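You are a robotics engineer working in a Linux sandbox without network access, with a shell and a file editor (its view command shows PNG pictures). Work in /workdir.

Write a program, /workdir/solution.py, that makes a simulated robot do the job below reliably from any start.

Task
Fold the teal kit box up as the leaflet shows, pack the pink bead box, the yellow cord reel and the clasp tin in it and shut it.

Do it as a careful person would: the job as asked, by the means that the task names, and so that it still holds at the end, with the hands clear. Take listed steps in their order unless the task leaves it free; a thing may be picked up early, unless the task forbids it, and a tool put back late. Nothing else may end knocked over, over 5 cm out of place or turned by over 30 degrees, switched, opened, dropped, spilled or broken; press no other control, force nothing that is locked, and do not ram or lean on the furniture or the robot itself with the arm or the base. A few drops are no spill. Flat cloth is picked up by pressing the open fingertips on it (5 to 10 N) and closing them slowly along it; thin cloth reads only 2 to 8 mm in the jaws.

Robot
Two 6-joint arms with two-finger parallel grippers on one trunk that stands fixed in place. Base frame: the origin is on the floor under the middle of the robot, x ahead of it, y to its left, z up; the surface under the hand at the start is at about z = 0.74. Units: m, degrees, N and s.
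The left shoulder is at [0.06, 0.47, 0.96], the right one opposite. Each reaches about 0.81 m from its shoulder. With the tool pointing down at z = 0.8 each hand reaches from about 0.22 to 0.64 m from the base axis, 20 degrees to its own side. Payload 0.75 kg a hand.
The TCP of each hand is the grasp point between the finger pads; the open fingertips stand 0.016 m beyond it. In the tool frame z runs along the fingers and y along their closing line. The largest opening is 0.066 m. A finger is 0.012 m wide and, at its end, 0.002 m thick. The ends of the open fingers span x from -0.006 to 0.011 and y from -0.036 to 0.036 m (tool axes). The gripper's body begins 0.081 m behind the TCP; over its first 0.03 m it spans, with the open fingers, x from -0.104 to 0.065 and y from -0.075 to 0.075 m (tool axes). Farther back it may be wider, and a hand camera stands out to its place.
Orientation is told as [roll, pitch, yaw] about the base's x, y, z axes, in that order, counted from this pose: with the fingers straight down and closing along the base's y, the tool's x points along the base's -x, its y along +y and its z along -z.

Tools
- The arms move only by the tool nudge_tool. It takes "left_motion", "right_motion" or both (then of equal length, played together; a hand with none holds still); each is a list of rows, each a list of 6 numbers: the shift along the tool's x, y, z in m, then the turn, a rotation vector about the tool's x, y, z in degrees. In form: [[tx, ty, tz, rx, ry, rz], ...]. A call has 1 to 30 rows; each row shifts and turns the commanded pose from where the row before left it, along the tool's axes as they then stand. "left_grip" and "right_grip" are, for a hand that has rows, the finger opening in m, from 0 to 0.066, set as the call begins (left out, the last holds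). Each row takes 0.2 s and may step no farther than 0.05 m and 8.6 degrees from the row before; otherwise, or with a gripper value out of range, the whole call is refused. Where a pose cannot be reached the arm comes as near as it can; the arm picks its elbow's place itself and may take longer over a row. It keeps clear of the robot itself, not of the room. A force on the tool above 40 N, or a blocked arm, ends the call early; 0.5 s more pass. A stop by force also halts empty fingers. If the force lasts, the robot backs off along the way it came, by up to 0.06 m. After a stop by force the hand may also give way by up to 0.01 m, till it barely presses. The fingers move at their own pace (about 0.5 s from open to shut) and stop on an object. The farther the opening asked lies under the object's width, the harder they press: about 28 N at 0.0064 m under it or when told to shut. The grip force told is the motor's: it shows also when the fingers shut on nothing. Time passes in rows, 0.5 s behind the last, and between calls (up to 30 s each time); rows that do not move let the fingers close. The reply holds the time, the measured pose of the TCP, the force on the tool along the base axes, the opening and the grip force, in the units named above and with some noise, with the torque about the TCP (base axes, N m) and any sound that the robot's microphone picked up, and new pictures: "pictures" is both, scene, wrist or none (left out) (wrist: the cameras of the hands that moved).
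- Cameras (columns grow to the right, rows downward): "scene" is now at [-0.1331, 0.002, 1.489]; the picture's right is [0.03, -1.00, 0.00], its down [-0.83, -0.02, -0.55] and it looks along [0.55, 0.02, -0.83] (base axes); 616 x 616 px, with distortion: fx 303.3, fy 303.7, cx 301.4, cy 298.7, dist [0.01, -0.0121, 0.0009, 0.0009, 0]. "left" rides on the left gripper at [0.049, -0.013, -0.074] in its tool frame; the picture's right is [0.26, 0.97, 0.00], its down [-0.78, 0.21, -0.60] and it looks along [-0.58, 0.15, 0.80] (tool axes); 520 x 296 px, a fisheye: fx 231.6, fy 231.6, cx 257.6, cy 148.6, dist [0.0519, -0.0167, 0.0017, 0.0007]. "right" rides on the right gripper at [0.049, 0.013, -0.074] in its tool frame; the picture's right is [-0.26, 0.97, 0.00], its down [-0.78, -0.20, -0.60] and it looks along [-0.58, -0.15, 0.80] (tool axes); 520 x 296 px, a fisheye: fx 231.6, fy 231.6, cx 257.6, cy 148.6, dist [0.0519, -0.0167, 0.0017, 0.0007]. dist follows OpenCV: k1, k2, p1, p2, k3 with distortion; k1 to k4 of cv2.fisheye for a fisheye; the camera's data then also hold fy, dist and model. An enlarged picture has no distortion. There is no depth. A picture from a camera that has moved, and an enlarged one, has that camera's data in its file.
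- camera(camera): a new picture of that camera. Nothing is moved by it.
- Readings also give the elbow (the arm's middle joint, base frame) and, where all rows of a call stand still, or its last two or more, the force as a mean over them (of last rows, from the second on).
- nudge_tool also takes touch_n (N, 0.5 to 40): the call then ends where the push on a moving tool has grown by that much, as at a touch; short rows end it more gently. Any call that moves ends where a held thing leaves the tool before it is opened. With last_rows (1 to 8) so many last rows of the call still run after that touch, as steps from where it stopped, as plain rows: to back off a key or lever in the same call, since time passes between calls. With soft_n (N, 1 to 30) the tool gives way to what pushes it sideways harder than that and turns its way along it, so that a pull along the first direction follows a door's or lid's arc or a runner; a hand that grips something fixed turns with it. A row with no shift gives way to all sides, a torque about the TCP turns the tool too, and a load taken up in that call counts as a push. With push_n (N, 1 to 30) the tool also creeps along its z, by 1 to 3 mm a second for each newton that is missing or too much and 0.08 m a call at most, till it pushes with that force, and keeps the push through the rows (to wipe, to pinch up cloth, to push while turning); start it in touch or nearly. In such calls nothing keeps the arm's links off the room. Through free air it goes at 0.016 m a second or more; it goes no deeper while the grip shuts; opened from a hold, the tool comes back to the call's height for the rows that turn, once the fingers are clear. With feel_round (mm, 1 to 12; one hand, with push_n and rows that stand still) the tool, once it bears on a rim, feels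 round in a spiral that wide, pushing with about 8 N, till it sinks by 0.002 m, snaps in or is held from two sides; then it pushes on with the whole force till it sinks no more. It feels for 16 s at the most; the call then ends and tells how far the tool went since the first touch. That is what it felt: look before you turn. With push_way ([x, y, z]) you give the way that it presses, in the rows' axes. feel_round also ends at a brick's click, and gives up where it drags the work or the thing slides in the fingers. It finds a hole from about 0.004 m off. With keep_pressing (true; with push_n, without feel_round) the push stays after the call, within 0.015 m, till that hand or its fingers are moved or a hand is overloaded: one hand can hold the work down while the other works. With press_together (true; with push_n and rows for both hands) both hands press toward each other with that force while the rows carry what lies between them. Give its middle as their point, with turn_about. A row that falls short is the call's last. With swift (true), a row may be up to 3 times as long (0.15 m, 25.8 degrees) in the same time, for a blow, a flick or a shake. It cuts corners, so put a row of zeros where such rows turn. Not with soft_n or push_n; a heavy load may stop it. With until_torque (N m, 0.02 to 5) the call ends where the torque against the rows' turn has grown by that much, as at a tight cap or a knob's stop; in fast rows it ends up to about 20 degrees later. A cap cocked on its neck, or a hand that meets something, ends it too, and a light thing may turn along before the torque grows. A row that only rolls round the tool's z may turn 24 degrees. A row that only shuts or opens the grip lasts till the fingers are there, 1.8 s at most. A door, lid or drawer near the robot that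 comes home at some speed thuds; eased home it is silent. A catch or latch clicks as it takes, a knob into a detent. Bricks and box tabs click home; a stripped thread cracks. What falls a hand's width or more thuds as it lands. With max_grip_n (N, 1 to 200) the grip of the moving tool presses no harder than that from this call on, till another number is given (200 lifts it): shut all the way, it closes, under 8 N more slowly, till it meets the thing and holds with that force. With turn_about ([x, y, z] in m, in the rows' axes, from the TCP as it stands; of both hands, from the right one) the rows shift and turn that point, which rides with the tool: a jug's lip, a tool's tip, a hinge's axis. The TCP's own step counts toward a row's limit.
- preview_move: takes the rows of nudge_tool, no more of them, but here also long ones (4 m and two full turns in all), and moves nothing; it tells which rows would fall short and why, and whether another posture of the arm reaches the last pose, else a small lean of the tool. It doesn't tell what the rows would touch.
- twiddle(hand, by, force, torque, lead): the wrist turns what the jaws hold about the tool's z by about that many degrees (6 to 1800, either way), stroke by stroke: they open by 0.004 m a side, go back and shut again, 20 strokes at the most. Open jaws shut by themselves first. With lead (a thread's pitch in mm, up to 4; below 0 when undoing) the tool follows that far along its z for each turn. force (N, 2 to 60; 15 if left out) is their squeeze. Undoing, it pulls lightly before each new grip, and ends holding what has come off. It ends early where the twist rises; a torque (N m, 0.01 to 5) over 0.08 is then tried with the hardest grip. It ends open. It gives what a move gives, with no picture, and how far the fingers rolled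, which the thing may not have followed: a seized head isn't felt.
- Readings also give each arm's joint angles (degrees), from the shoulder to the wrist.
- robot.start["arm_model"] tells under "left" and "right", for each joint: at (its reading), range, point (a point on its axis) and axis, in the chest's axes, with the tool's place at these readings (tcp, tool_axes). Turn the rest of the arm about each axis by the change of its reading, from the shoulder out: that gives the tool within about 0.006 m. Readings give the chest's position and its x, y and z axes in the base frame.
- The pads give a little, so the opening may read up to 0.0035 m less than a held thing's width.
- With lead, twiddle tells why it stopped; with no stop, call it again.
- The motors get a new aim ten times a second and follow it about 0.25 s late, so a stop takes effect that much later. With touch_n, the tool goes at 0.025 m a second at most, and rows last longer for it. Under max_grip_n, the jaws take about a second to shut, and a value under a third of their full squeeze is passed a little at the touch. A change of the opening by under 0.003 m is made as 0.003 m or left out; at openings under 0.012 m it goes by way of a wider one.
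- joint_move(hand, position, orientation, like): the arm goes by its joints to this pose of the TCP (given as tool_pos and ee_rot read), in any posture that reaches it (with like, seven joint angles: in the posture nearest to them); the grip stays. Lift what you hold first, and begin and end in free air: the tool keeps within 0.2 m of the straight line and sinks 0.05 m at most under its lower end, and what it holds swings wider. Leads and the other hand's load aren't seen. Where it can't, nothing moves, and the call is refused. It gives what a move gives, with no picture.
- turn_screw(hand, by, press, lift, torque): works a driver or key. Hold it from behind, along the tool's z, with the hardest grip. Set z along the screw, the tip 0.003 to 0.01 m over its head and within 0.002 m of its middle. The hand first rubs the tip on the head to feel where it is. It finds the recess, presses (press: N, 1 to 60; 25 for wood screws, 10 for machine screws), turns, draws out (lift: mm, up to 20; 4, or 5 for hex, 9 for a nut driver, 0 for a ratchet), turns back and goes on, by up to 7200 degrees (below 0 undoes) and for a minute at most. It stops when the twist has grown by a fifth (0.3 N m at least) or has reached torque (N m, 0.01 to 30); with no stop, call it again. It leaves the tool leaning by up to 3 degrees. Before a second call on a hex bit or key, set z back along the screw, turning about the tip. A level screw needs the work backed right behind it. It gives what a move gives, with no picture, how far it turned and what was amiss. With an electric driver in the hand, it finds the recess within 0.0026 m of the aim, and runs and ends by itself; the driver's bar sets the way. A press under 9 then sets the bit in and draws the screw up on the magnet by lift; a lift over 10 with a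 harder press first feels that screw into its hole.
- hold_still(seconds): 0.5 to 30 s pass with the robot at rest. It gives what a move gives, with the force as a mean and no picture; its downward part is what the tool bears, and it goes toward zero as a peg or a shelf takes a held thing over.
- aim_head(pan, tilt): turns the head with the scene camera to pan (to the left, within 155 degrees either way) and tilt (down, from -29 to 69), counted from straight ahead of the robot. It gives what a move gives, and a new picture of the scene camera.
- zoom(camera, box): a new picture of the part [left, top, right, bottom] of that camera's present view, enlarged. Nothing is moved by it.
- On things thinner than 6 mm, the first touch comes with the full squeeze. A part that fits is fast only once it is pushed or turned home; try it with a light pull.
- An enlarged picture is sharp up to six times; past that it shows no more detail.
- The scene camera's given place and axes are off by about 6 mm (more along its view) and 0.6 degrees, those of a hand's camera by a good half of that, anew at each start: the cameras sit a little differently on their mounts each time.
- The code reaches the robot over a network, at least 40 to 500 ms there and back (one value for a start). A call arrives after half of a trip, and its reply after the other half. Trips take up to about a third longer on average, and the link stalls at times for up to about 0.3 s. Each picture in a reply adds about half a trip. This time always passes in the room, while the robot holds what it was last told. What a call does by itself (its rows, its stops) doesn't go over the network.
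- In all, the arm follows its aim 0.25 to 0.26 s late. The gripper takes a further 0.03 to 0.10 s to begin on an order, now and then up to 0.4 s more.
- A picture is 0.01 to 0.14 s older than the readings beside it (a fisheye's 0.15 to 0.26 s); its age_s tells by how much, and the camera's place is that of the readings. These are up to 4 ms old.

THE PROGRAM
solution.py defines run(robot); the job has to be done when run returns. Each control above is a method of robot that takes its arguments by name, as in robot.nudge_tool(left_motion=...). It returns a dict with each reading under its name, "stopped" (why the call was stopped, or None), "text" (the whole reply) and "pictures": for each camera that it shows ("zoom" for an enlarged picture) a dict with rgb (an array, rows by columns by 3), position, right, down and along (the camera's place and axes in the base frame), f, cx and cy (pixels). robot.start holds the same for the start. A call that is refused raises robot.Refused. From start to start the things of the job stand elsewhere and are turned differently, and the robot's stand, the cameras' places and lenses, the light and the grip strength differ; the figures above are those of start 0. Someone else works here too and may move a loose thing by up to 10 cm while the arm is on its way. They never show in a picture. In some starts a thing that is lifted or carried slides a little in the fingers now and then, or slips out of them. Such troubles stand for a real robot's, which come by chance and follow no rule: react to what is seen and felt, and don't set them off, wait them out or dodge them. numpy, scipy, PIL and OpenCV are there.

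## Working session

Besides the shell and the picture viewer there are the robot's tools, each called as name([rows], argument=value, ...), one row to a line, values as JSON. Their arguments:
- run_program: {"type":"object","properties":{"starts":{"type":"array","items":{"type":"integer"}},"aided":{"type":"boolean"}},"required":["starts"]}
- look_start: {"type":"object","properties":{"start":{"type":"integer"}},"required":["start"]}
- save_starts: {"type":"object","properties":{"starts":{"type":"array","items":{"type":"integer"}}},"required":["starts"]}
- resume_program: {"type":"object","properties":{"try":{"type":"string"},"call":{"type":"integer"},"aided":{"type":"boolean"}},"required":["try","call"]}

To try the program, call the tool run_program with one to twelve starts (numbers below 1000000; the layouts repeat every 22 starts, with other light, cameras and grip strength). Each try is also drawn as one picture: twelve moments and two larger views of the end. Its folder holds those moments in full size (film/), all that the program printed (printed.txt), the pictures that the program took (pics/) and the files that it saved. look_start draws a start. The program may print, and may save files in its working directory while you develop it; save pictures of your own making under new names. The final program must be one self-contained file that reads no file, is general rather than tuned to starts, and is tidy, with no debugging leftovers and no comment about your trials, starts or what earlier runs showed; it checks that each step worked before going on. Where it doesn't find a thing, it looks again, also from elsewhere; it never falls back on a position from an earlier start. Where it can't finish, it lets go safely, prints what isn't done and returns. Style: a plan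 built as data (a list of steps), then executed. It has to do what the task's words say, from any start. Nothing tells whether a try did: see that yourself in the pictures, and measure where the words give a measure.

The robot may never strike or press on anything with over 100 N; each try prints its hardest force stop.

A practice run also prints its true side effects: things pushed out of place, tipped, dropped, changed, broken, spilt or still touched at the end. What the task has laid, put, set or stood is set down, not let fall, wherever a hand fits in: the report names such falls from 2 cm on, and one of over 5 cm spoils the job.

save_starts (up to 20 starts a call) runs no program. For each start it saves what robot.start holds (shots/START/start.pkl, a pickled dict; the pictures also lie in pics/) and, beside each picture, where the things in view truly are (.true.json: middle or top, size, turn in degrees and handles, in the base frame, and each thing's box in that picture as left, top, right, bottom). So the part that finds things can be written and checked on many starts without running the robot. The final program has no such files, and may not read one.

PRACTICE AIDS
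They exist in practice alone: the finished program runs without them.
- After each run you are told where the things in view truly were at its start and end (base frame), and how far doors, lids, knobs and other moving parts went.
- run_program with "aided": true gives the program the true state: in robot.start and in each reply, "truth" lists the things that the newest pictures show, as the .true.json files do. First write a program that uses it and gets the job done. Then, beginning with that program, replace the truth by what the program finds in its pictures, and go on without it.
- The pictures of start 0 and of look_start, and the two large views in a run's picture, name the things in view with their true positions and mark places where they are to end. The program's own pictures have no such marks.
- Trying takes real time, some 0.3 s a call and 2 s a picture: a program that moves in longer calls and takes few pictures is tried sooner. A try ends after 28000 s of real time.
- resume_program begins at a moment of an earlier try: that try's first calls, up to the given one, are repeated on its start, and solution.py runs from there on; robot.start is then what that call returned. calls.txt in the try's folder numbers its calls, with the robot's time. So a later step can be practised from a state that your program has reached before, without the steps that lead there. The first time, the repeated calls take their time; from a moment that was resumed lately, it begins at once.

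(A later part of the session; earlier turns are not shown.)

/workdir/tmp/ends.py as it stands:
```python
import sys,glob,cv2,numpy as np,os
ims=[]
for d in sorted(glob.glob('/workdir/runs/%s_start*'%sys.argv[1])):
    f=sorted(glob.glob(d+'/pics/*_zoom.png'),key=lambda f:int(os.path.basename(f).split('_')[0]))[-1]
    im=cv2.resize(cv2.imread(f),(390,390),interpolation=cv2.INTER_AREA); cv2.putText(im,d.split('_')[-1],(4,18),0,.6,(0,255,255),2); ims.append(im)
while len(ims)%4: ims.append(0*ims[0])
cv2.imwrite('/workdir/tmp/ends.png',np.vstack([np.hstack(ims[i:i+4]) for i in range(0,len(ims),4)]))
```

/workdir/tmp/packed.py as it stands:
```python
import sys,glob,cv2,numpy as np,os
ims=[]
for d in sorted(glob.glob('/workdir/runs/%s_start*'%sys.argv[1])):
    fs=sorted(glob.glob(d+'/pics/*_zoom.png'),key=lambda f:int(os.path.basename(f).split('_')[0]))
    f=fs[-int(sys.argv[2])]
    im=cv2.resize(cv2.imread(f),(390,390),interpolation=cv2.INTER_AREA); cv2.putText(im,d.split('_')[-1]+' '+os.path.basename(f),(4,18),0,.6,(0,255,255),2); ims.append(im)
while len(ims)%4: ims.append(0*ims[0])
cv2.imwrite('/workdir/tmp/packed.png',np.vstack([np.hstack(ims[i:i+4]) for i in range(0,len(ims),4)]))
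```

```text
done: fold the near wing up
done: fold the flap up
done: fold the back wall up
done: pack the pink bead box
done: pack the yellow cord reel
done: pack the clasp tin
done: shut the lid

start 442: the program ran to its end; ended at 1577 s after 1036 calls; force stops 0; side effects: none; picture: runs/115_start442/film.png
truly, at the start (base frame, m): teal kit box middle [0.38, 0.095, 0.741], turned 177.0 degrees; pink bead box middle [0.36, 0.435, 0.75], turned 171.0 degrees; teal kit box inside top [0.38, 0.094, 0.743], turned 177.0 degrees; yellow cord reel middle [0.619, 0.251, 0.75], turned 124.0 degrees; clasp tin middle [0.365, -0.405, 0.749], turned -60.0 degrees; teal kit box back wall middle [0.373, -0.018, 0.741], turned to -0.0 degrees (shut 90.0, open 0.0); teal kit box lid middle [0.367, -0.125, 0.741], turned to 0.0 degrees (shut 90.0, open 0.0); teal kit box right back ear middle [0.26, -0.01, 0.741], turned to 0.0 degrees (shut 90.0, open 0.0); teal kit box right lid wing middle [0.265, -0.123, 0.741], turned to 0.0 degrees (shut 90.0, open 0.0); teal kit box wall top middle [0.388, 0.238, 0.741], turned to -0.0 degrees (shut 90.0, open 0.0); teal kit box front wall middle [0.386, 0.209, 0.741], turned to -0.0 degrees (shut 90.0, open 0.0); teal kit box inner wall middle [0.389, 0.268, 0.741], turned to -0.0 degrees (shut 90.0, open 0.0); teal kit box left back ear middle [0.486, -0.023, 0.741], turned to 0.0 degrees (shut 90.0, open 0.0); teal kit box left lid wing middle [0.469, -0.135, 0.741], turned to 0.0 degrees (shut 90.0, open 0.0); teal kit box right front ear middle [0.273, 0.214, 0.741], turned to -0.0 degrees (shut 90.0, open 0.0); teal kit box right side middle [0.267, 0.102, 0.741], turned to -0.0 degrees (shut 90.0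, open 0.0)
truly, at the end (base frame, m): teal kit box middle [0.391, 0.065, 0.741], turned -179.0 degrees; yellow cord reel middle [0.433, 0.074, 0.753], turned 155.0 degrees; resin bangle middle [0.53, -0.73, 0.889], turned 0.0 degrees; teal kit box wall top middle [0.389, 0.148, 0.794], turned to 91.2 degrees (shut 90.0, open 0.0); teal kit box right front ear middle [0.331, 0.147, 0.768], turned to 89.6 degrees (shut 90.0, open 0.0); teal kit box front wall middle [0.389, 0.152, 0.768], turned to 89.5 degrees (shut 90.0, open 0.0); teal kit box inner wall middle [0.389, 0.145, 0.768], turned to 88.0 degrees (shut 90.0, open 0.0); teal kit box lid flap middle [0.389, 0.14, 0.766], turned to 85.5 degrees (shut 90.0, open 0.0); teal kit box left front ear middle [0.446, 0.15, 0.768], turned to 89.6 degrees (shut 90.0, open 0.0)
truly, parts that move: teal kit box back wall turns from 90 (shut) to 0 (open) degrees: -0 at the start, -0.4 to 90.5 on the way, 88 at the end; teal kit box lid turns from 90 (shut) to 0 (open) degrees: 0 at the start, -1.3 to 94.3 on the way, 94.3 at the end; teal kit box right back ear turns from 90 (shut) to 0 (open) degrees: 0 at the start, -13.6 to 167.1 on the way, 89.5 at the end; teal kit box right lid wing turns from 90 (shut) to 0 (open) degrees: 0 at the start, 0 to 156.1 on the way, 88.1 at the end; teal kit box wall top turns from 90 (shut) to 0 (open) degrees: -0 at the start, -0.7 to 98.1 on the way, 91.2 at the end; teal kit box front wall turns from 90 (shut) to 0 (open) degrees: -0 at the start, -0.2 to 90.6 on the way, 89.5 at the end; teal kit box inner wall turns from 90 (shut) to 0 (open) degrees: -0 at the start, -0 to 110.6 on the way, 88 at the end; teal kit box left back ear turns from 90 (shut) to 0 (open) degrees: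 0 at the start, -44.5 to 164.6 on the way, 89.5 at the end
done: find and measure the blank
trouble (clear the work area): stopped in row 6 (right hand): the held thing left the tool; the commanded pose is now the measured one
done: clear the work area
done: loosen the inner wall
done: fold the far side up
done: fold the near side up
done: set the far side upright
done: fold the front ears in
done: fold the back ears in
done: check that the work area is clear
done: fold the front wall up and lock the inner wall
done: fold the far wing up
done: fold the near wing up
done: fold the flap up
done: fold the back wall up
done: pack the pink bead box
done: pack the yellow cord reel
trouble (pack the clasp tin): stopped in row 5 (right hand): the held thing left the tool; the commanded pose is now the measured one
done: pack the clasp tin
done: shut the lid

start 443: the program ran to its end; ended at 1297 s after 971 calls; force stops 0; side effects: none; picture: runs/115_start443/film.png
truly, at the start (base frame, m): teal kit box middle [0.427, 0.072, 0.741], turned 160.0 degrees; pink bead box middle [0.34, 0.351, 0.75], turned -2.0 degrees; teal kit box inside top [0.426, 0.07, 0.743], turned 160.0 degrees; yellow cord reel middle [0.49, 0.353, 0.75], turned -31.0 degrees; clasp tin middle [0.387, -0.326, 0.749], turned -109.0 degrees; teal kit box lid middle [0.349, -0.136, 0.741], turned to 0.0 degrees (shut 90.0, open 0.0); teal kit box back wall middle [0.387, -0.035, 0.741], turned to -0.0 degrees (shut 90.0, open 0.0); teal kit box right lid wing middle [0.252, -0.103, 0.741], turned to 0.0 degrees (shut 90.0, open 0.0); teal kit box right back ear middle [0.282, 0.006, 0.741], turned to 0.0 degrees (shut 90.0, open 0.0); teal kit box left lid wing middle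 [0.444, -0.175, 0.741], turned to 0.0 degrees (shut 90.0, open 0.0); teal kit box right front ear middle [0.36, 0.216, 0.741], turned to -0.0 degrees (shut 90.0, open 0.0); teal kit box left back ear middle [0.493, -0.073, 0.741], turned to 0.0 degrees (shut 90.0, open 0.0); teal kit box lid flap middle [0.313, -0.233, 0.741], turned to 0.0 degrees (shut 90.0, open 0.0); teal kit box inner wall middle [0.487, 0.233, 0.741], turned to -0.0 degrees (shut 90.0, open 0.0); teal kit box wall top middle [0.477, 0.206, 0.741], turned to -0.0 degrees (shut 90.0, open 0.0); teal kit box front wall middle [0.466, 0.178, 0.741], turned to -0.0 degrees (shut 90.0, open 0.0)
truly, at the end (base frame, m): teal kit box middle [0.401, 0.068, 0.741], turned -178.0 degrees; yellow cord reel middle [0.439, 0.078, 0.753], turned -19.0 degrees; resin bangle middle [0.53, -0.73, 0.889], turned 0.0 degrees; teal kit box wall top middle [0.398, 0.151, 0.795], turned to 89.3 degrees (shut 90.0, open 0.0); teal kit box right front ear middle [0.341, 0.149, 0.768], turned to 89.6 degrees (shut 90.0, open 0.0); teal kit box front wall middle [0.398, 0.154, 0.768], turned to 89.5 degrees (shut 90.0, open 0.0); teal kit box inner wall middle [0.398, 0.147, 0.768], turned to 90.0 degrees (shut 90.0, open 0.0); teal kit box lid flap middle [0.398, 0.143, 0.766], turned to 85.4 degrees (shut 90.0, open 0.0)
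truly, parts that move: teal kit box lid turns from 90 (shut) to 0 (open) degrees: 0 at the start, -1.4 to 94.4 on the way, 94.4 at the end; teal kit box back wall turns from 90 (shut) to 0 (open) degrees: -0 at the start, -0.5 to 90.5 on the way, 87.7 at the end; teal kit box right lid wing turns from 90 (shut) to 0 (open) degrees: 0 at the start, 0 to 160.5 on the way, 88.1 at the end; teal kit box right back ear turns from 90 (shut) to 0 (open) degrees: 0 at the start, -12.4 to 166.7 on the way, 89.5 at the end; teal kit box left lid wing turns from 90 (shut) to 0 (open) degrees: 0 at the start, 0 to 161.6 on the way, 88.1 at the end; teal kit box right front ear turns from 90 (shut) to 0 (open) degrees: -0 at the start, -12.2 to 163.7 on the way, 89.6 at the end; teal kit box left back ear turns from 90 (shut) to 0 (open) degrees: 0 at the start, -34.8 to 165.2 on the way, 89.5 at the end; teal kit box lid flap turns from 90 (shut) to 0 (open) degrees: 0 at the start, 0 to 128.3 on the way, 85.4 at the end
done: find and measure the blank
done: clear the work area
done: loosen the inner wall
done: fold the far side up
done: fold the near side up
done: set the far side upright
done: fold the front ears in
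done: fold the back ears in
done: check that the work area is clear
done: fold the front wall up and lock the inner wall
done: fold the far wing up
done: fold the near wing up
done: fold the flap up
done: fold the back wall up
done: pack the pink bead box
done: pack the yellow cord reel
done: pack the clasp tin
done: shut the lid

start 446: the program ran to its end; ended at 1530 s after 902 calls; force stops 0; side effects: none; picture: runs/115_start446/film.png
truly, at the start (base frame, m): teal kit box middle [0.462, 0.085, 0.741], turned -170.0 degrees; pink bead box middle [0.641, 0.409, 0.75], turned 170.0 degrees; teal kit box inside top [0.462, 0.084, 0.743], turned -170.0 degrees; yellow cord reel middle [0.652, 0.222, 0.75], turned 30.0 degrees; clasp tin middle [0.5, -0.32, 0.749], turned 111.0 degrees; teal kit box right back ear middle [0.37, -0.045, 0.741], turned to 0.0 degrees (shut 90.0, open 0.0); teal kit box right lid wing middle [0.401, -0.154, 0.741], turned to 0.0 degrees (shut 90.0, open 0.0); teal kit box inner wall middle [0.431, 0.255, 0.741], turned to -0.0 degrees (shut 90.0, open 0.0); teal kit box wall top middle [0.436, 0.226, 0.741], turned to -0.0 degrees (shut 90.0, open 0.0); teal kit box front wall middle [0.442, 0.197, 0.741], turned to -0.0 degrees (shut 90.0, open 0.0); teal kit box lid middle [0.501, -0.132, 0.741], turned to 0.0 degrees (shut 90.0, open 0.0); teal kit box back wall middle [0.482, -0.026, 0.741], turned to -0.0 degrees (shut 90.0, open 0.0); teal kit box right front ear middle [0.331, 0.176, 0.741], turned to -0.0 degrees (shut 90.0, open 0.0); teal kit box right side middle [0.35, 0.065, 0.741], turned to -0.0 degrees (shut 90.0, open 0.0); teal kit box left front ear middle [0.553, 0.216, 0.741],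 turned to -0.0 degrees (shut 90.0, open 0.0); teal kit box lid flap middle [0.519, -0.234, 0.741], turned to 0.0 degrees (shut 90.0, open 0.0)
truly, at the end (base frame, m): teal kit box middle [0.407, 0.065, 0.741], turned -179.0 degrees; teal kit box inside top [0.407, 0.063, 0.743], turned -179.0 degrees; yellow cord reel middle [0.449, 0.077, 0.753], turned 41.0 degrees; teal kit box wall top middle [0.406, 0.149, 0.794], turned to 92.9 degrees (shut 90.0, open 0.0); teal kit box right front ear middle [0.349, 0.148, 0.768], turned to 89.6 degrees (shut 90.0, open 0.0); teal kit box front wall middle [0.406, 0.152, 0.768], turned to 89.5 degrees (shut 90.0, open 0.0); teal kit box inner wall middle [0.406, 0.145, 0.768], turned to 86.3 degrees (shut 90.0, open 0.0); resin bangle middle [0.58, -0.78, 0.889], turned 0.0 degrees; teal kit box lid flap middle [0.407, 0.14, 0.766], turned to 85.3 degrees (shut 90.0, open 0.0)
truly, parts that move: teal kit box right back ear turns from 90 (shut) to 0 (open) degrees: 0 at the start, -12.4 to 166.3 on the way, 89.5 at the end; teal kit box right lid wing turns from 90 (shut) to 0 (open) degrees: 0 at the start, 0 to 160.9 on the way, 88.9 at the end; teal kit box inner wall turns from 90 (shut) to 0 (open) degrees: -0 at the start, -0 to 99.4 on the way, 86.3 at the end; teal kit box wall top turns from 90 (shut) to 0 (open) degrees: -0 at the start, -0 to 97.7 on the way, 92.9 at the end; teal kit box front wall turns from 90 (shut) to 0 (open) degrees: -0 at the start, -0.2 to 90.7 on the way, 89.5 at the end; teal kit box lid turns from 90 (shut) to 0 (open) degrees: 0 at the start, -1.5 to 94.6 on the way, 94.5 at the end; teal kit box back wall turns from 90 (shut) to 0 (open) degrees: -0 at the start, -0.6 to 90.5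 on the way, 87.7 at the end; teal kit box right front ear turns from 90 (shut) to 0 (open) degrees: -0 at the start, -12.4 to 166.7 on the way, 89.6 at the end
done: find and measure the blank
done: clear the work area
done: loosen the inner wall
done: fold the far side up
done: fold the near side up
done: set the far side upright
done: fold the front ears in
done: fold the back ears in
done: check that the work area is clear
done: fold the front wall up and lock the inner wall
done: fold the far wing up
done: fold the near wing up
done: fold the flap up
done: fold the back wall up
done: pack the pink bead box
done: pack the yellow cord reel
done: pack the clasp tin
done: shut the lid

start 449: the program ran to its end; ended at 1610 s after 999 calls; force stops 1, the hardest at 40 N; side effects: none; picture: runs/115_start449/film.png
truly, at the start (base frame, m): teal kit box middle [0.358, 0.136, 0.741], turned 160.0 degrees; pink bead box middle [0.442, 0.38, 0.75], turned -107.0 degrees; teal kit box inside top [0.357, 0.134, 0.743], turned 160.0 degrees; yellow cord reel middle [0.628, 0.377, 0.75], turned 67.0 degrees; clasp tin middle [0.415, -0.223, 0.749], turned -19.0 degrees; teal kit box back wall middle [0.318, 0.029, 0.741], turned to -0.0 degrees (shut 90.0, open 0.0); teal kit box lid middle [0.28, -0.072, 0.741], turned to 0.0 degrees (shut 90.0, open 0.0); teal kit box right back ear middle [0.212, 0.07, 0.741], turned to 0.0 degrees (shut 90.0, open 0.0); teal kit box right lid wing middle [0.183, -0.039, 0.741], turned to 0.0 degrees (shut 90.0, open 0.0); teal kit box inner wall middle [0.418, 0.297, 0.741], turned to -0.0 degrees (shut 90.0, open 0.0); teal kit box left back ear middle [0.424, -0.009, 0.741], turned to 0.0 degrees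 (shut 90.0, open 0.0); teal kit box left lid wing middle [0.375, -0.111, 0.741], turned to 0.0 degrees (shut 90.0, open 0.0); teal kit box wall top middle [0.408, 0.27, 0.741], turned to -0.0 degrees (shut 90.0, open 0.0); teal kit box right side middle [0.252, 0.175, 0.741], turned to -0.0 degrees (shut 90.0, open 0.0); teal kit box right front ear middle [0.291, 0.281, 0.741], turned to -0.0 degrees (shut 90.0, open 0.0); teal kit box front wall middle [0.397, 0.242, 0.741], turned to -0.0 degrees (shut 90.0, open 0.0)
truly, at the end (base frame, m): teal kit box middle [0.389, 0.067, 0.741], turned 180.0 degrees; teal kit box inside top [0.389, 0.065, 0.743], turned 180.0 degrees; yellow cord reel middle [0.43, 0.08, 0.753], turned -4.0 degrees; resin bangle middle [0.48, -0.68, 0.889], turned 0.0 degrees; teal kit box wall top middle [0.389, 0.15, 0.794], turned to 91.6 degrees (shut 90.0, open 0.0); teal kit box right front ear middle [0.332, 0.15, 0.768], turned to 89.6 degrees (shut 90.0, open 0.0); teal kit box front wall middle [0.389, 0.154, 0.768], turned to 89.5 degrees (shut 90.0, open 0.0); resin bangle middle [0.48, -0.82, 0.889], turned 0.0 degrees; teal kit box inner wall middle [0.389, 0.147, 0.768], turned to 87.6 degrees (shut 90.0, open 0.0); teal kit box lid flap middle [0.389, 0.142, 0.766], turned to 85.3 degrees (shut 90.0, open 0.0)
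truly, parts that move: teal kit box back wall turns from 90 (shut) to 0 (open) degrees: -0 at the start, -0.4 to 90.5 on the way, 87.7 at the end; teal kit box lid turns from 90 (shut) to 0 (open) degrees: 0 at the start, -1.3 to 94.6 on the way, 94.4 at the end; teal kit box right back ear turns from 90 (shut) to 0 (open) degrees: 0 at the start, -10.2 to 165.9 on the way, 89.5 at the end; teal kit box right lid wing turns from 90 (shut) to 0 (open) degrees: 0 at the start, 0 to 159.9 on the way, 89.4 at the end; teal kit box inner wall turns from 90 (shut) to 0 (open) degrees: -0 at the start, -0 to 113.2 on the way, 87.6 at the end; teal kit box left back ear turns from 90 (shut) to 0 (open) degrees: 0 at the start, -45.5 to 164.4 on the way, 89.5 at the end; teal kit box left lid wing turns from 90 (shut) to 0 (open) degrees: 0 at the start, 0 to 160.3 on the way, 88.1 at the end; teal kit box wall top turns from 90 (shut) to 0 (open) degrees: -0 at the start, -0 to 97.6 on the way, 91.6 at the end
done: find and measure the blank
done: clear the work area
done: loosen the inner wall
done: fold the far side up
done: fold the near side up
done: set the far side upright
done: fold the front ears in
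done: fold the back ears in
done: check that the work area is clear
done: fold the front wall up and lock the inner wall
done: fold the far wing up
done: fold the near wing up
done: fold the flap up
done: fold the back wall up
done: pack the pink bead box
done: pack the yellow cord reel
done: pack the clasp tin
done: shut the lid

start 452: the program ran to its end; ended at 1790 s after 1015 calls; force stops 0; side effects: none; picture: runs/115_start452/film.png
truly, at the start (base frame, m): teal kit box middle [0.396, -0.041, 0.741], turned 175.0 degrees; pink bead box middle [0.558, 0.284, 0.75], turned -122.0 degrees; teal kit box inside top [0.395, -0.043, 0.743], turned 175.0 degrees; yellow cord reel middle [0.307, 0.268, 0.75], turned -45.0 degrees; clasp tin middle [0.39, -0.469, 0.749], turned 48.0 degrees; teal kit box back wall middle [0.386, -0.154, 0.741], turned to -0.0 degrees (shut 90.0, open 0.0); teal kit box left back ear middle [0.498, -0.163, 0.741], turned to 0.0 degrees (shut 90.0, open 0.0); teal kit box lid middle [0.376, -0.261, 0.741], turned to 0.0 degrees (shut 90.0, open 0.0); teal kit box right back ear middle [0.273, -0.143, 0.741], turned to 0.0 degrees (shut 90.0, open 0.0); teal kit box left side middle [0.508, -0.051, 0.741], turned to -0.0 degrees (shut 90.0, open 0.0); teal kit box left lid wing middle [0.478, -0.274, 0.741], turned to 0.0 degrees (shut 90.0, open 0.0); teal kit box right side middle [0.283, -0.031, 0.741], turned to -0.0 degrees (shut 90.0, open 0.0); teal kit box right lid wing middle [0.274, -0.256, 0.741], turned to 0.0 degrees (shut 90.0, open 0.0); leaflet middle [0.656, -0.157, 0.873], turned -91.0 degrees; teal kit box right front ear middle [0.293, 0.081, 0.741], turned to -0.0 degrees (shut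 90.0, open 0.0); teal kit box inner wall middle [0.411, 0.131, 0.741], turned to -0.0 degrees (shut 90.0, open 0.0)
truly, at the end (base frame, m): teal kit box middle [0.394, 0.07, 0.741], turned -179.0 degrees; teal kit box inside top [0.394, 0.068, 0.743], turned -179.0 degrees; yellow cord reel middle [0.436, 0.082, 0.753], turned -34.0 degrees; wooden rod middle [0.425, 0.78, 0.825], turned -90.0 degrees; teal kit box wall top middle [0.392, 0.153, 0.794], turned to 93.6 degrees (shut 90.0, open 0.0); teal kit box right front ear middle [0.334, 0.152, 0.768], turned to 89.6 degrees (shut 90.0, open 0.0); teal kit box front wall middle [0.392, 0.156, 0.768], turned to 89.5 degrees (shut 90.0, open 0.0); teal kit box inner wall middle [0.392, 0.149, 0.768], turned to 85.7 degrees (shut 90.0, open 0.0); wooden rod middle [0.425, 0.825, 0.825], turned -90.0 degrees; teal kit box lid flap middle [0.392, 0.145, 0.766], turned to 85.2 degrees (shut 90.0, open 0.0); rod stand middle [0.425, 0.825, 0.753], turned -90.0 degrees; wooden rod middle [0.425, 0.87, 0.825], turned -90.0 degrees
truly, parts that move: teal kit box back wall turns from 90 (shut) to 0 (open) degrees: -0 at the start, -0.5 to 90.5 on the way, 87.7 at the end; teal kit box left back ear turns from 90 (shut) to 0 (open) degrees: 0 at the start, -25.8 to 167.1 on the way, 89.5 at the end; teal kit box lid turns from 90 (shut) to 0 (open) degrees: 0 at the start, -1.2 to 94.6 on the way, 94.5 at the end; teal kit box right back ear turns from 90 (shut) to 0 (open) degrees: 0 at the start, -6.9 to 167.6 on the way, 89.5 at the end; teal kit box left side turns from 90 (shut) to 0 (open) degrees: -0 at the start, -0 to 147.9 on the way, 89.7 at the end; teal kit box left lid wing turns from 90 (shut) to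 0 (open) degrees: 0 at the start, 0 to 157.5 on the way, 88.1 at the end; teal kit box right side turns from 90 (shut) to 0 (open) degrees: -0 at the start, -0 to 138.1 on the way, 89.7 at the end; teal kit box right lid wing turns from 90 (shut) to 0 (open) degrees: 0 at the start, 0 to 160.3 on the way, 89.4 at the end
done: find and measure the blank
done: clear the work area
done: loosen the inner wall
done: fold the far side up
done: fold the near side up
done: set the far side upright
done: fold the front ears in
done: fold the back ears in
done: check that the work area is clear
done: fold the front wall up and lock the inner wall
done: fold the far wing up
done: fold the near wing up
done: fold the flap up
done: fold the back wall up
done: pack the pink bead box
done: pack the yellow cord reel
done: pack the clasp tin
done: shut the lid

start 455: the program ran to its end; ended at 1326 s after 993 calls; force stops 0; side effects: none; picture: runs/115_start455/film.png
truly, at the start (base frame, m): teal kit box middle [0.404, 0.073, 0.741], turned 163.0 degrees; pink bead box middle [0.309, 0.324, 0.75], turned 124.0 degrees; teal kit box inside top [0.403, 0.071, 0.743], turned 163.0 degrees; yellow cord reel middle [0.504, 0.325, 0.75], turned -174.0 degrees; clasp tin middle [0.445, -0.31, 0.749], turned -90.0 degrees; teal kit box inner wall middle [0.455, 0.238, 0.741], turned to -0.0 degrees (shut 90.0, open 0.0); teal kit box wall top middle [0.446, 0.21, 0.741], turned to -0.0 degrees (shut 90.0, open 0.0); teal kit box front wall middle [0.437, 0.181, 0.741], turned to -0.0 degrees (shut 90.0, open 0.0); teal kit box right front ear middle [0.329, 0.214, 0.741], turned to -0.0 degrees (shut 90.0, open 0.0); teal kit box back wall middle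 [0.37, -0.035, 0.741], turned to -0.0 degrees (shut 90.0, open 0.0); teal kit box left front ear middle [0.545, 0.147, 0.741], turned to -0.0 degrees (shut 90.0, open 0.0); teal kit box right back ear middle [0.262, -0.001, 0.741], turned to 0.0 degrees (shut 90.0, open 0.0); teal kit box lid middle [0.338, -0.138, 0.741], turned to 0.0 degrees (shut 90.0, open 0.0); teal kit box left back ear middle [0.478, -0.068, 0.741], turned to 0.0 degrees (shut 90.0, open 0.0); teal kit box right lid wing middle [0.239, -0.111, 0.741], turned to 0.0 degrees (shut 90.0, open 0.0); teal kit box right side middle [0.296, 0.106, 0.741], turned to -0.0 degrees (shut 90.0, open 0.0)
truly, at the end (base frame, m): teal kit box middle [0.394, 0.065, 0.741], turned -179.0 degrees; teal kit box inside top [0.394, 0.064, 0.743], turned -179.0 degrees; yellow cord reel middle [0.438, 0.075, 0.753], turned -164.0 degrees; resin bangle middle [0.48, -0.78, 0.889], turned 0.0 degrees; teal kit box wall top middle [0.393, 0.149, 0.794], turned to 91.9 degrees (shut 90.0, open 0.0); teal kit box right front ear middle [0.336, 0.148, 0.768], turned to 89.6 degrees (shut 90.0, open 0.0); teal kit box front wall middle [0.393, 0.152, 0.768], turned to 89.5 degrees (shut 90.0, open 0.0); teal kit box inner wall middle [0.393, 0.145, 0.768], turned to 87.3 degrees (shut 90.0, open 0.0); teal kit box lid flap middle [0.394, 0.141, 0.766], turned to 85.4 degrees (shut 90.0, open 0.0)
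truly, parts that move: teal kit box inner wall turns from 90 (shut) to 0 (open) degrees: -0 at the start, -0 to 112.9 on the way, 87.3 at the end; teal kit box wall top turns from 90 (shut) to 0 (open) degrees: -0 at the start, -0.8 to 98.2 on the way, 91.9 at the end; teal kit box front wall turns from 90 (shut) to 0 (open) degrees: -0 at the start, -0.2 to 90.6 on the way, 89.5 at the end; teal kit box right front ear turns from 90 (shut) to 0 (open) degrees: -0 at the start, -9.7 to 165.8 on the way, 89.6 at the end; teal kit box back wall turns from 90 (shut) to 0 (open) degrees: -0 at the start, -0.6 to 90.5 on the way, 87.7 at the end; teal kit box left front ear turns from 90 (shut) to 0 (open) degrees: -0 at the start, -37.7 to 163.8 on the way, 89.6 at the end; teal kit box right back ear turns from 90 (shut) to 0 (open) degrees: 0 at the start, -9.9 to 164.5 on the way, 89.5 at the end; teal kit box lid turns from 90 (shut) to 0 (open) degrees: 0 at the start, -1.5 to 94.4 on the way, 94.4 at the end
done: find and measure the blank
done: clear the work area
done: loosen the inner wall
done: fold the far side up
done: fold the near side up
done: set the far side upright
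done: fold the front ears in
done: fold the back ears in
done: check that the work area is clear
done: fold the front wall up and lock the inner wall
done: fold the far wing up
done: fold the near wing up
done: fold the flap up
done: fold the back wall up
done: pack the pink bead box
done: pack the yellow cord reel
done: pack the clasp tin
done: shut the lid

start 456: the program ran to its end; ended at 1448 s after 1044 calls; force stops 0; side effects: none; picture: runs/115_start456/film.png
truly, at the start (base frame, m): teal kit box middle [0.452, 0.176, 0.741], turned 165.0 degrees; pink bead box middle [0.551, 0.524, 0.75], turned -66.0 degrees; teal kit box inside top [0.452, 0.174, 0.743], turned 165.0 degrees; yellow cord reel middle [0.632, 0.421, 0.75], turned -39.0 degrees; clasp tin middle [0.382, -0.336, 0.749], turned 10.0 degrees; teal kit box lid middle [0.395, -0.038, 0.741], turned to 0.0 degrees (shut 90.0, open 0.0); teal kit box right lid wing middle [0.295, -0.015, 0.741], turned to 0.0 degrees (shut 90.0, open 0.0); teal kit box right front ear middle [0.372, 0.313, 0.741], turned to -0.0 degrees (shut 90.0, open 0.0); teal kit box lid flap middle [0.368, -0.138, 0.741], turned to 0.0 degrees (shut 90.0, open 0.0); teal kit box back wall middle [0.423, 0.066, 0.741], turned to -0.0 degrees (shut 90.0, open 0.0); teal kit box inner wall middle [0.496, 0.342, 0.741], turned to -0.0 degrees (shut 90.0, open 0.0); teal kit box right back ear middle [0.314, 0.096, 0.741], turned to 0.0 degrees (shut 90.0, open 0.0); teal kit box left lid wing middle [0.493, -0.068, 0.741], turned to 0.0 degrees (shut 90.0, open 0.0); teal kit box wall top middle [0.489, 0.314, 0.741], turned to -0.0 degrees (shut 90.0, open 0.0); teal kit box front wall middle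 [0.481, 0.285, 0.741], turned to -0.0 degrees (shut 90.0, open 0.0); teal kit box right side middle [0.343, 0.205, 0.741], turned to -0.0 degrees (shut 90.0, open 0.0)
truly, at the end (base frame, m): teal kit box middle [0.402, 0.067, 0.741], turned -179.0 degrees; teal kit box inside top [0.402, 0.066, 0.743], turned -179.0 degrees; yellow cord reel middle [0.446, 0.077, 0.753], turned -47.0 degrees; resin bangle middle [0.58, -0.68, 0.889], turned 0.0 degrees; teal kit box wall top middle [0.4, 0.151, 0.794], turned to 92.8 degrees (shut 90.0, open 0.0); teal kit box right front ear middle [0.343, 0.15, 0.768], turned to 89.6 degrees (shut 90.0, open 0.0); teal kit box front wall middle [0.4, 0.154, 0.768], turned to 89.5 degrees (shut 90.0, open 0.0); teal kit box inner wall middle [0.4, 0.147, 0.768], turned to 86.4 degrees (shut 90.0, open 0.0); teal kit box lid flap middle [0.401, 0.143, 0.766], turned to 85.3 degrees (shut 90.0, open 0.0); resin bangle middle [0.58, -0.82, 0.889], turned 0.0 degrees
truly, parts that move: teal kit box lid turns from 90 (shut) to 0 (open) degrees: 0 at the start, -1.8 to 94.6 on the way, 94.4 at the end; teal kit box right lid wing turns from 90 (shut) to 0 (open) degrees: 0 at the start, 0 to 156.9 on the way, 88.2 at the end; teal kit box right front ear turns from 90 (shut) to 0 (open) degrees: -0 at the start, -8.7 to 167.4 on the way, 89.6 at the end; teal kit box lid flap turns from 90 (shut) to 0 (open) degrees: 0 at the start, 0 to 125.6 on the way, 85.3 at the end; teal kit box back wall turns from 90 (shut) to 0 (open) degrees: -0 at the start, -1 to 90.5 on the way, 87.7 at the end; teal kit box inner wall turns from 90 (shut) to 0 (open) degrees: -0 at the start, -0.1 to 111.4 on the way, 86.4 at the end; teal kit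 box right back ear turns from 90 (shut) to 0 (open) degrees: 0 at the start, -8.7 to 166.7 on the way, 89.5 at the end; teal kit box left lid wing turns from 90 (shut) to 0 (open) degrees: 0 at the start, 0 to 159.5 on the way, 89.6 at the end
done: find and measure the blank
done: clear the work area
done: loosen the inner wall
done: fold the far side up
done: fold the near side up
done: set the far side upright
done: fold the front ears in
done: fold the back ears in
done: check that the work area is clear
done: fold the front wall up and lock the inner wall
done: fold the far wing up
done: fold the near wing up
done: fold the flap up
done: fold the back wall up
done: pack the pink bead box
done: pack the yellow cord reel
done: pack the clasp tin
done: shut the lid

start 459: the program ran to its end; ended at 1717 s after 1019 calls; force stops 0; side effects: none; picture: runs/115_start459/film.png
truly, at the start (base frame, m): teal kit box middle [0.316, 0.027, 0.741], turned 148.0 degrees; pink bead box middle [0.469, 0.272, 0.75], turned 26.0 degrees; teal kit box inside top [0.315, 0.025, 0.743], turned 148.0 degrees; yellow cord reel middle [0.544, 0.19, 0.75], turned 179.0 degrees; clasp tin middle [0.366, -0.345, 0.749], turned -89.0 degrees; teal kit box inner wall middle [0.406, 0.174, 0.741], turned to -0.0 degrees (shut 90.0, open 0.0); teal kit box wall top middle [0.391, 0.149, 0.741], turned to -0.0 degrees (shut 90.0, open 0.0); teal kit box right front ear middle [0.279, 0.182, 0.741], turned to -0.0 degrees (shut 90.0, open 0.0); teal kit box front wall middle [0.375, 0.123, 0.741], turned to -0.0 degrees (shut 90.0, open 0.0); teal kit box back wall middle [0.257, -0.07, 0.741], turned to -0.0 degrees (shut 90.0, open 0.0); teal kit box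 left back ear middle [0.353, -0.128, 0.741], turned to 0.0 degrees (shut 90.0, open 0.0); teal kit box lid middle [0.2, -0.162, 0.741], turned to -0.0 degrees (shut 90.0, open 0.0); teal kit box right back ear middle [0.161, -0.01, 0.741], turned to 0.0 degrees (shut 90.0, open 0.0); teal kit box right side middle [0.22, 0.086, 0.741], turned to 0.0 degrees (shut 90.0, open 0.0); teal kit box left side middle [0.412, -0.032, 0.741], turned to -0.0 degrees (shut 90.0, open 0.0); teal kit box left front ear middle [0.471, 0.064, 0.741], turned to -0.0 degrees (shut 90.0, open 0.0)
truly, at the end (base frame, m): teal kit box middle [0.384, 0.06, 0.741], turned 180.0 degrees; yellow cord reel middle [0.428, 0.07, 0.753], turned -171.0 degrees; teal kit box wall top middle [0.384, 0.144, 0.794], turned to 91.2 degrees (shut 90.0, open 0.0); resin bangle middle [0.43, -0.83, 0.889], turned 0.0 degrees; teal kit box right front ear middle [0.327, 0.144, 0.768], turned to 89.6 degrees (shut 90.0, open 0.0); teal kit box front wall middle [0.384, 0.147, 0.768], turned to 89.5 degrees (shut 90.0, open 0.0); wooden rod middle [0.375, 0.83, 0.825], turned -90.0 degrees; teal kit box inner wall middle [0.384, 0.14, 0.768], turned to 88.0 degrees (shut 90.0, open 0.0); teal kit box lid flap middle [0.384, 0.135, 0.766], turned to 85.8 degrees (shut 90.0, open 0.0); wooden rod middle [0.375, 0.875, 0.825], turned -90.0 degrees
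truly, parts that move: teal kit box inner wall turns from 90 (shut) to 0 (open) degrees: -0 at the start, -0 to 110.1 on the way, 88 at the end; teal kit box wall top turns from 90 (shut) to 0 (open) degrees: -0 at the start, -0.1 to 98.1 on the way, 91.2 at the end; teal kit box right front ear turns from 90 (shut) to 0 (open) degrees: -0 at the start, -15.6 to 166.7 on the way, 89.6 at the end; teal kit box front wall turns from 90 (shut) to 0 (open) degrees: -0 at the start, -0.2 to 90.7 on the way, 89.5 at the end; teal kit box back wall turns from 90 (shut) to 0 (open) degrees: -0 at the start, -0.6 to 90.5 on the way, 88.1 at the end; teal kit box left back ear turns from 90 (shut) to 0 (open) degrees: 0 at the start, -28.3 to 164 on the way, 89.5 at the end; teal kit box lid turns from 90 (shut) to 0 (open) degrees: -0 at the start, -1.5 to 94 on the way, 94 at the end; teal kit box right back ear turns from 90 (shut) to 0 (open) degrees: 0 at the start, -15.8 to 165.4 on the way, 89.5 at the end
done: find and measure the blank
done: clear the work area
done: loosen the inner wall
done: fold the far side up
done: fold the near side up
done: set the far side upright
done: fold the front ears in
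done: fold the back ears in
done: check that the work area is clear
done: fold the front wall up and lock the inner wall
done: fold the far wing up
done: fold the near wing up
done: fold the flap up
done: fold the back wall up
done: pack the pink bead box
done: pack the yellow cord reel
done: pack the clasp tin
done: shut the lid

start 460: the program ran to its end; ended at 1413 s after 980 calls; force stops 0; side effects: none; picture: runs/115_start460/film.png
truly, at the start (base frame, m): teal kit box middle [0.459, 0.112, 0.741], turned 179.0 degrees; pink bead box middle [0.312, 0.377, 0.75], turned 144.0 degrees; teal kit box inside top [0.459, 0.11, 0.743], turned 179.0 degrees; yellow cord reel middle [0.618, 0.348, 0.75], turned 151.0 degrees; clasp tin middle [0.494, -0.376, 0.749], turned 155.0 degrees; teal kit box right back ear middle [0.343, 0.002, 0.741], turned to 0.0 degrees (shut 90.0, open 0.0); teal kit box right lid wing middle [0.35, -0.11, 0.741], turned to 0.0 degrees (shut 90.0, open 0.0); teal kit box right side middle [0.346, 0.115, 0.741], turned to -0.0 degrees (shut 90.0, open 0.0); teal kit box inner wall middle [0.463, 0.284, 0.741], turned to -0.0 degrees (shut 90.0, open 0.0); teal kit box back wall middle [0.456, -0.001, 0.741], turned to -0.0 degrees (shut 90.0, open 0.0); teal kit box wall top middle [0.462, 0.255, 0.741], turned to -0.0 degrees (shut 90.0, open 0.0); teal kit box lid middle [0.453, -0.109, 0.741], turned to 0.0 degrees (shut 90.0, open 0.0); teal kit box front wall middle [0.462, 0.225, 0.741], turned to -0.0 degrees (shut 90.0, open 0.0); teal kit box right front ear middle [0.349, 0.227, 0.741], turned to -0.0 degrees (shut 90.0, open 0.0); teal kit box left front ear middle [0.575, 0.221, 0.741],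 turned to -0.0 degrees (shut 90.0, open 0.0); teal kit box lid flap middle [0.45, -0.213, 0.741], turned to 0.0 degrees (shut 90.0, open 0.0)
truly, at the end (base frame, m): teal kit box middle [0.39, 0.062, 0.741], turned -178.0 degrees; yellow cord reel middle [0.433, 0.075, 0.753], turned 162.0 degrees; resin bangle middle [0.53, -0.78, 0.889], turned 0.0 degrees; teal kit box wall top middle [0.388, 0.145, 0.795], turned to 90.2 degrees (shut 90.0, open 0.0); teal kit box front wall middle [0.387, 0.149, 0.768], turned to 89.5 degrees (shut 90.0, open 0.0); teal kit box right front ear middle [0.33, 0.143, 0.768], turned to 89.6 degrees (shut 90.0, open 0.0); teal kit box inner wall middle [0.388, 0.141, 0.768], turned to 89.0 degrees (shut 90.0, open 0.0); teal kit box lid flap middle [0.388, 0.137, 0.766], turned to 85.3 degrees (shut 90.0, open 0.0)
truly, parts that move: teal kit box right back ear turns from 90 (shut) to 0 (open) degrees: 0 at the start, -9.1 to 167.4 on the way, 89.5 at the end; teal kit box right lid wing turns from 90 (shut) to 0 (open) degrees: 0 at the start, 0 to 154.5 on the way, 88.1 at the end; teal kit box right side turns from 90 (shut) to 0 (open) degrees: -0 at the start, -0 to 140.9 on the way, 89.9 at the end; teal kit box inner wall turns from 90 (shut) to 0 (open) degrees: -0 at the start, -0 to 108.8 on the way, 89 at the end; teal kit box back wall turns from 90 (shut) to 0 (open) degrees: -0 at the start, -0.7 to 90.5 on the way, 87.9 at the end; teal kit box wall top turns from 90 (shut) to 0 (open) degrees: -0 at the start, -0 to 98.4 on the way, 90.2 at the end; teal kit box lid turns from 90 (shut) to 0 (open) degrees: 0 at the start, -1.5 to 94.4 on the way, 94.4 at the end; teal kit box front wall turns from 90 (shut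) to 0 (open) degrees: -0 at the start, -0.2 to 90.7 on the way, 89.5 at the end
done: find and measure the blank
done: clear the work area
done: loosen the inner wall
done: fold the far side up
done: fold the near side up
done: set the far side upright
done: fold the front ears in
done: fold the back ears in
done: check that the work area is clear
done: fold the front wall up and lock the inner wall
done: fold the far wing up
done: fold the near wing up
done: fold the flap up
done: fold the back wall up
done: pack the pink bead box
done: pack the yellow cord reel
done: pack the clasp tin
done: shut the lid
```

```bash
cd /workdir; python3 tmp/ends.py 115; python3 tmp/packed.py 115 5; python3 -c "
import cv2,numpy as np
a=np.hstack([cv2.resize(cv2.imread('tmp/%s.png'%n),(780,585),interpolation=cv2.INTER_AREA) for n in('packed','ends')]); cv2.imwrite('tmp/a.png',a)"; cmp solution.py runs/115_start460/solution.py && echo same; grep -nE "open\(|truth|import os|pickle|imwrite|TODO" solution.py
```

```text
same
```

View /workdir/tmp/a.png

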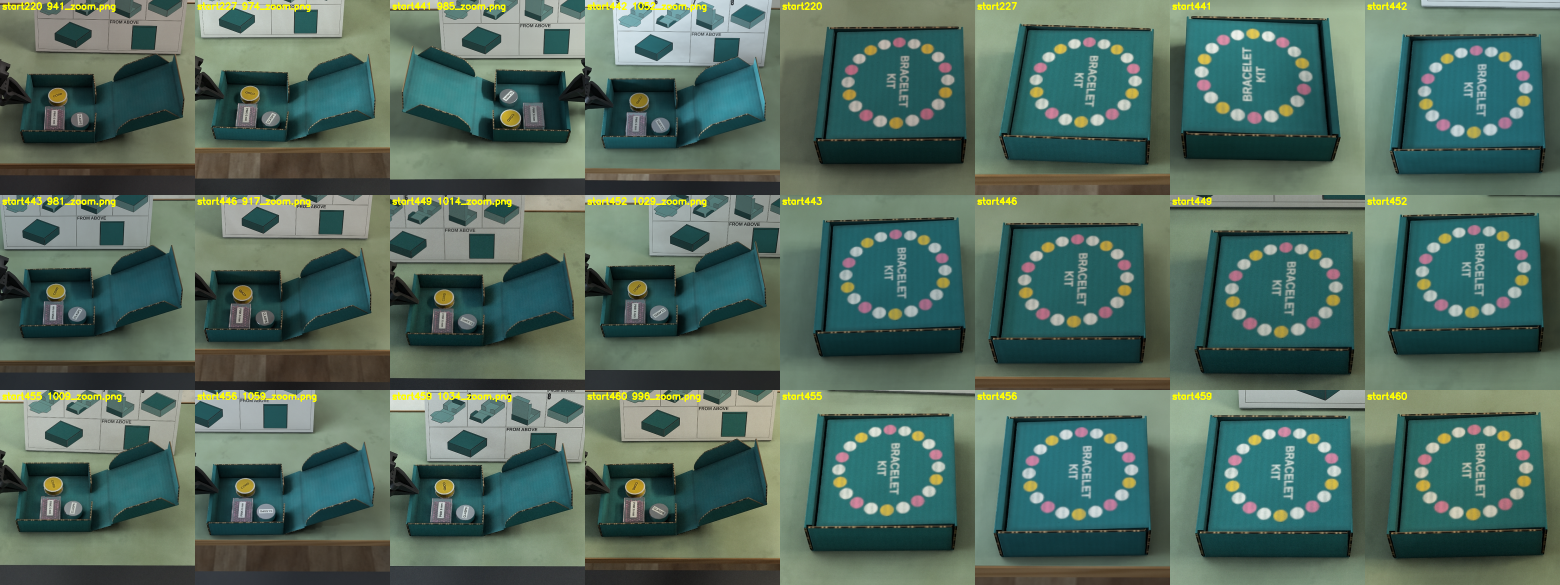

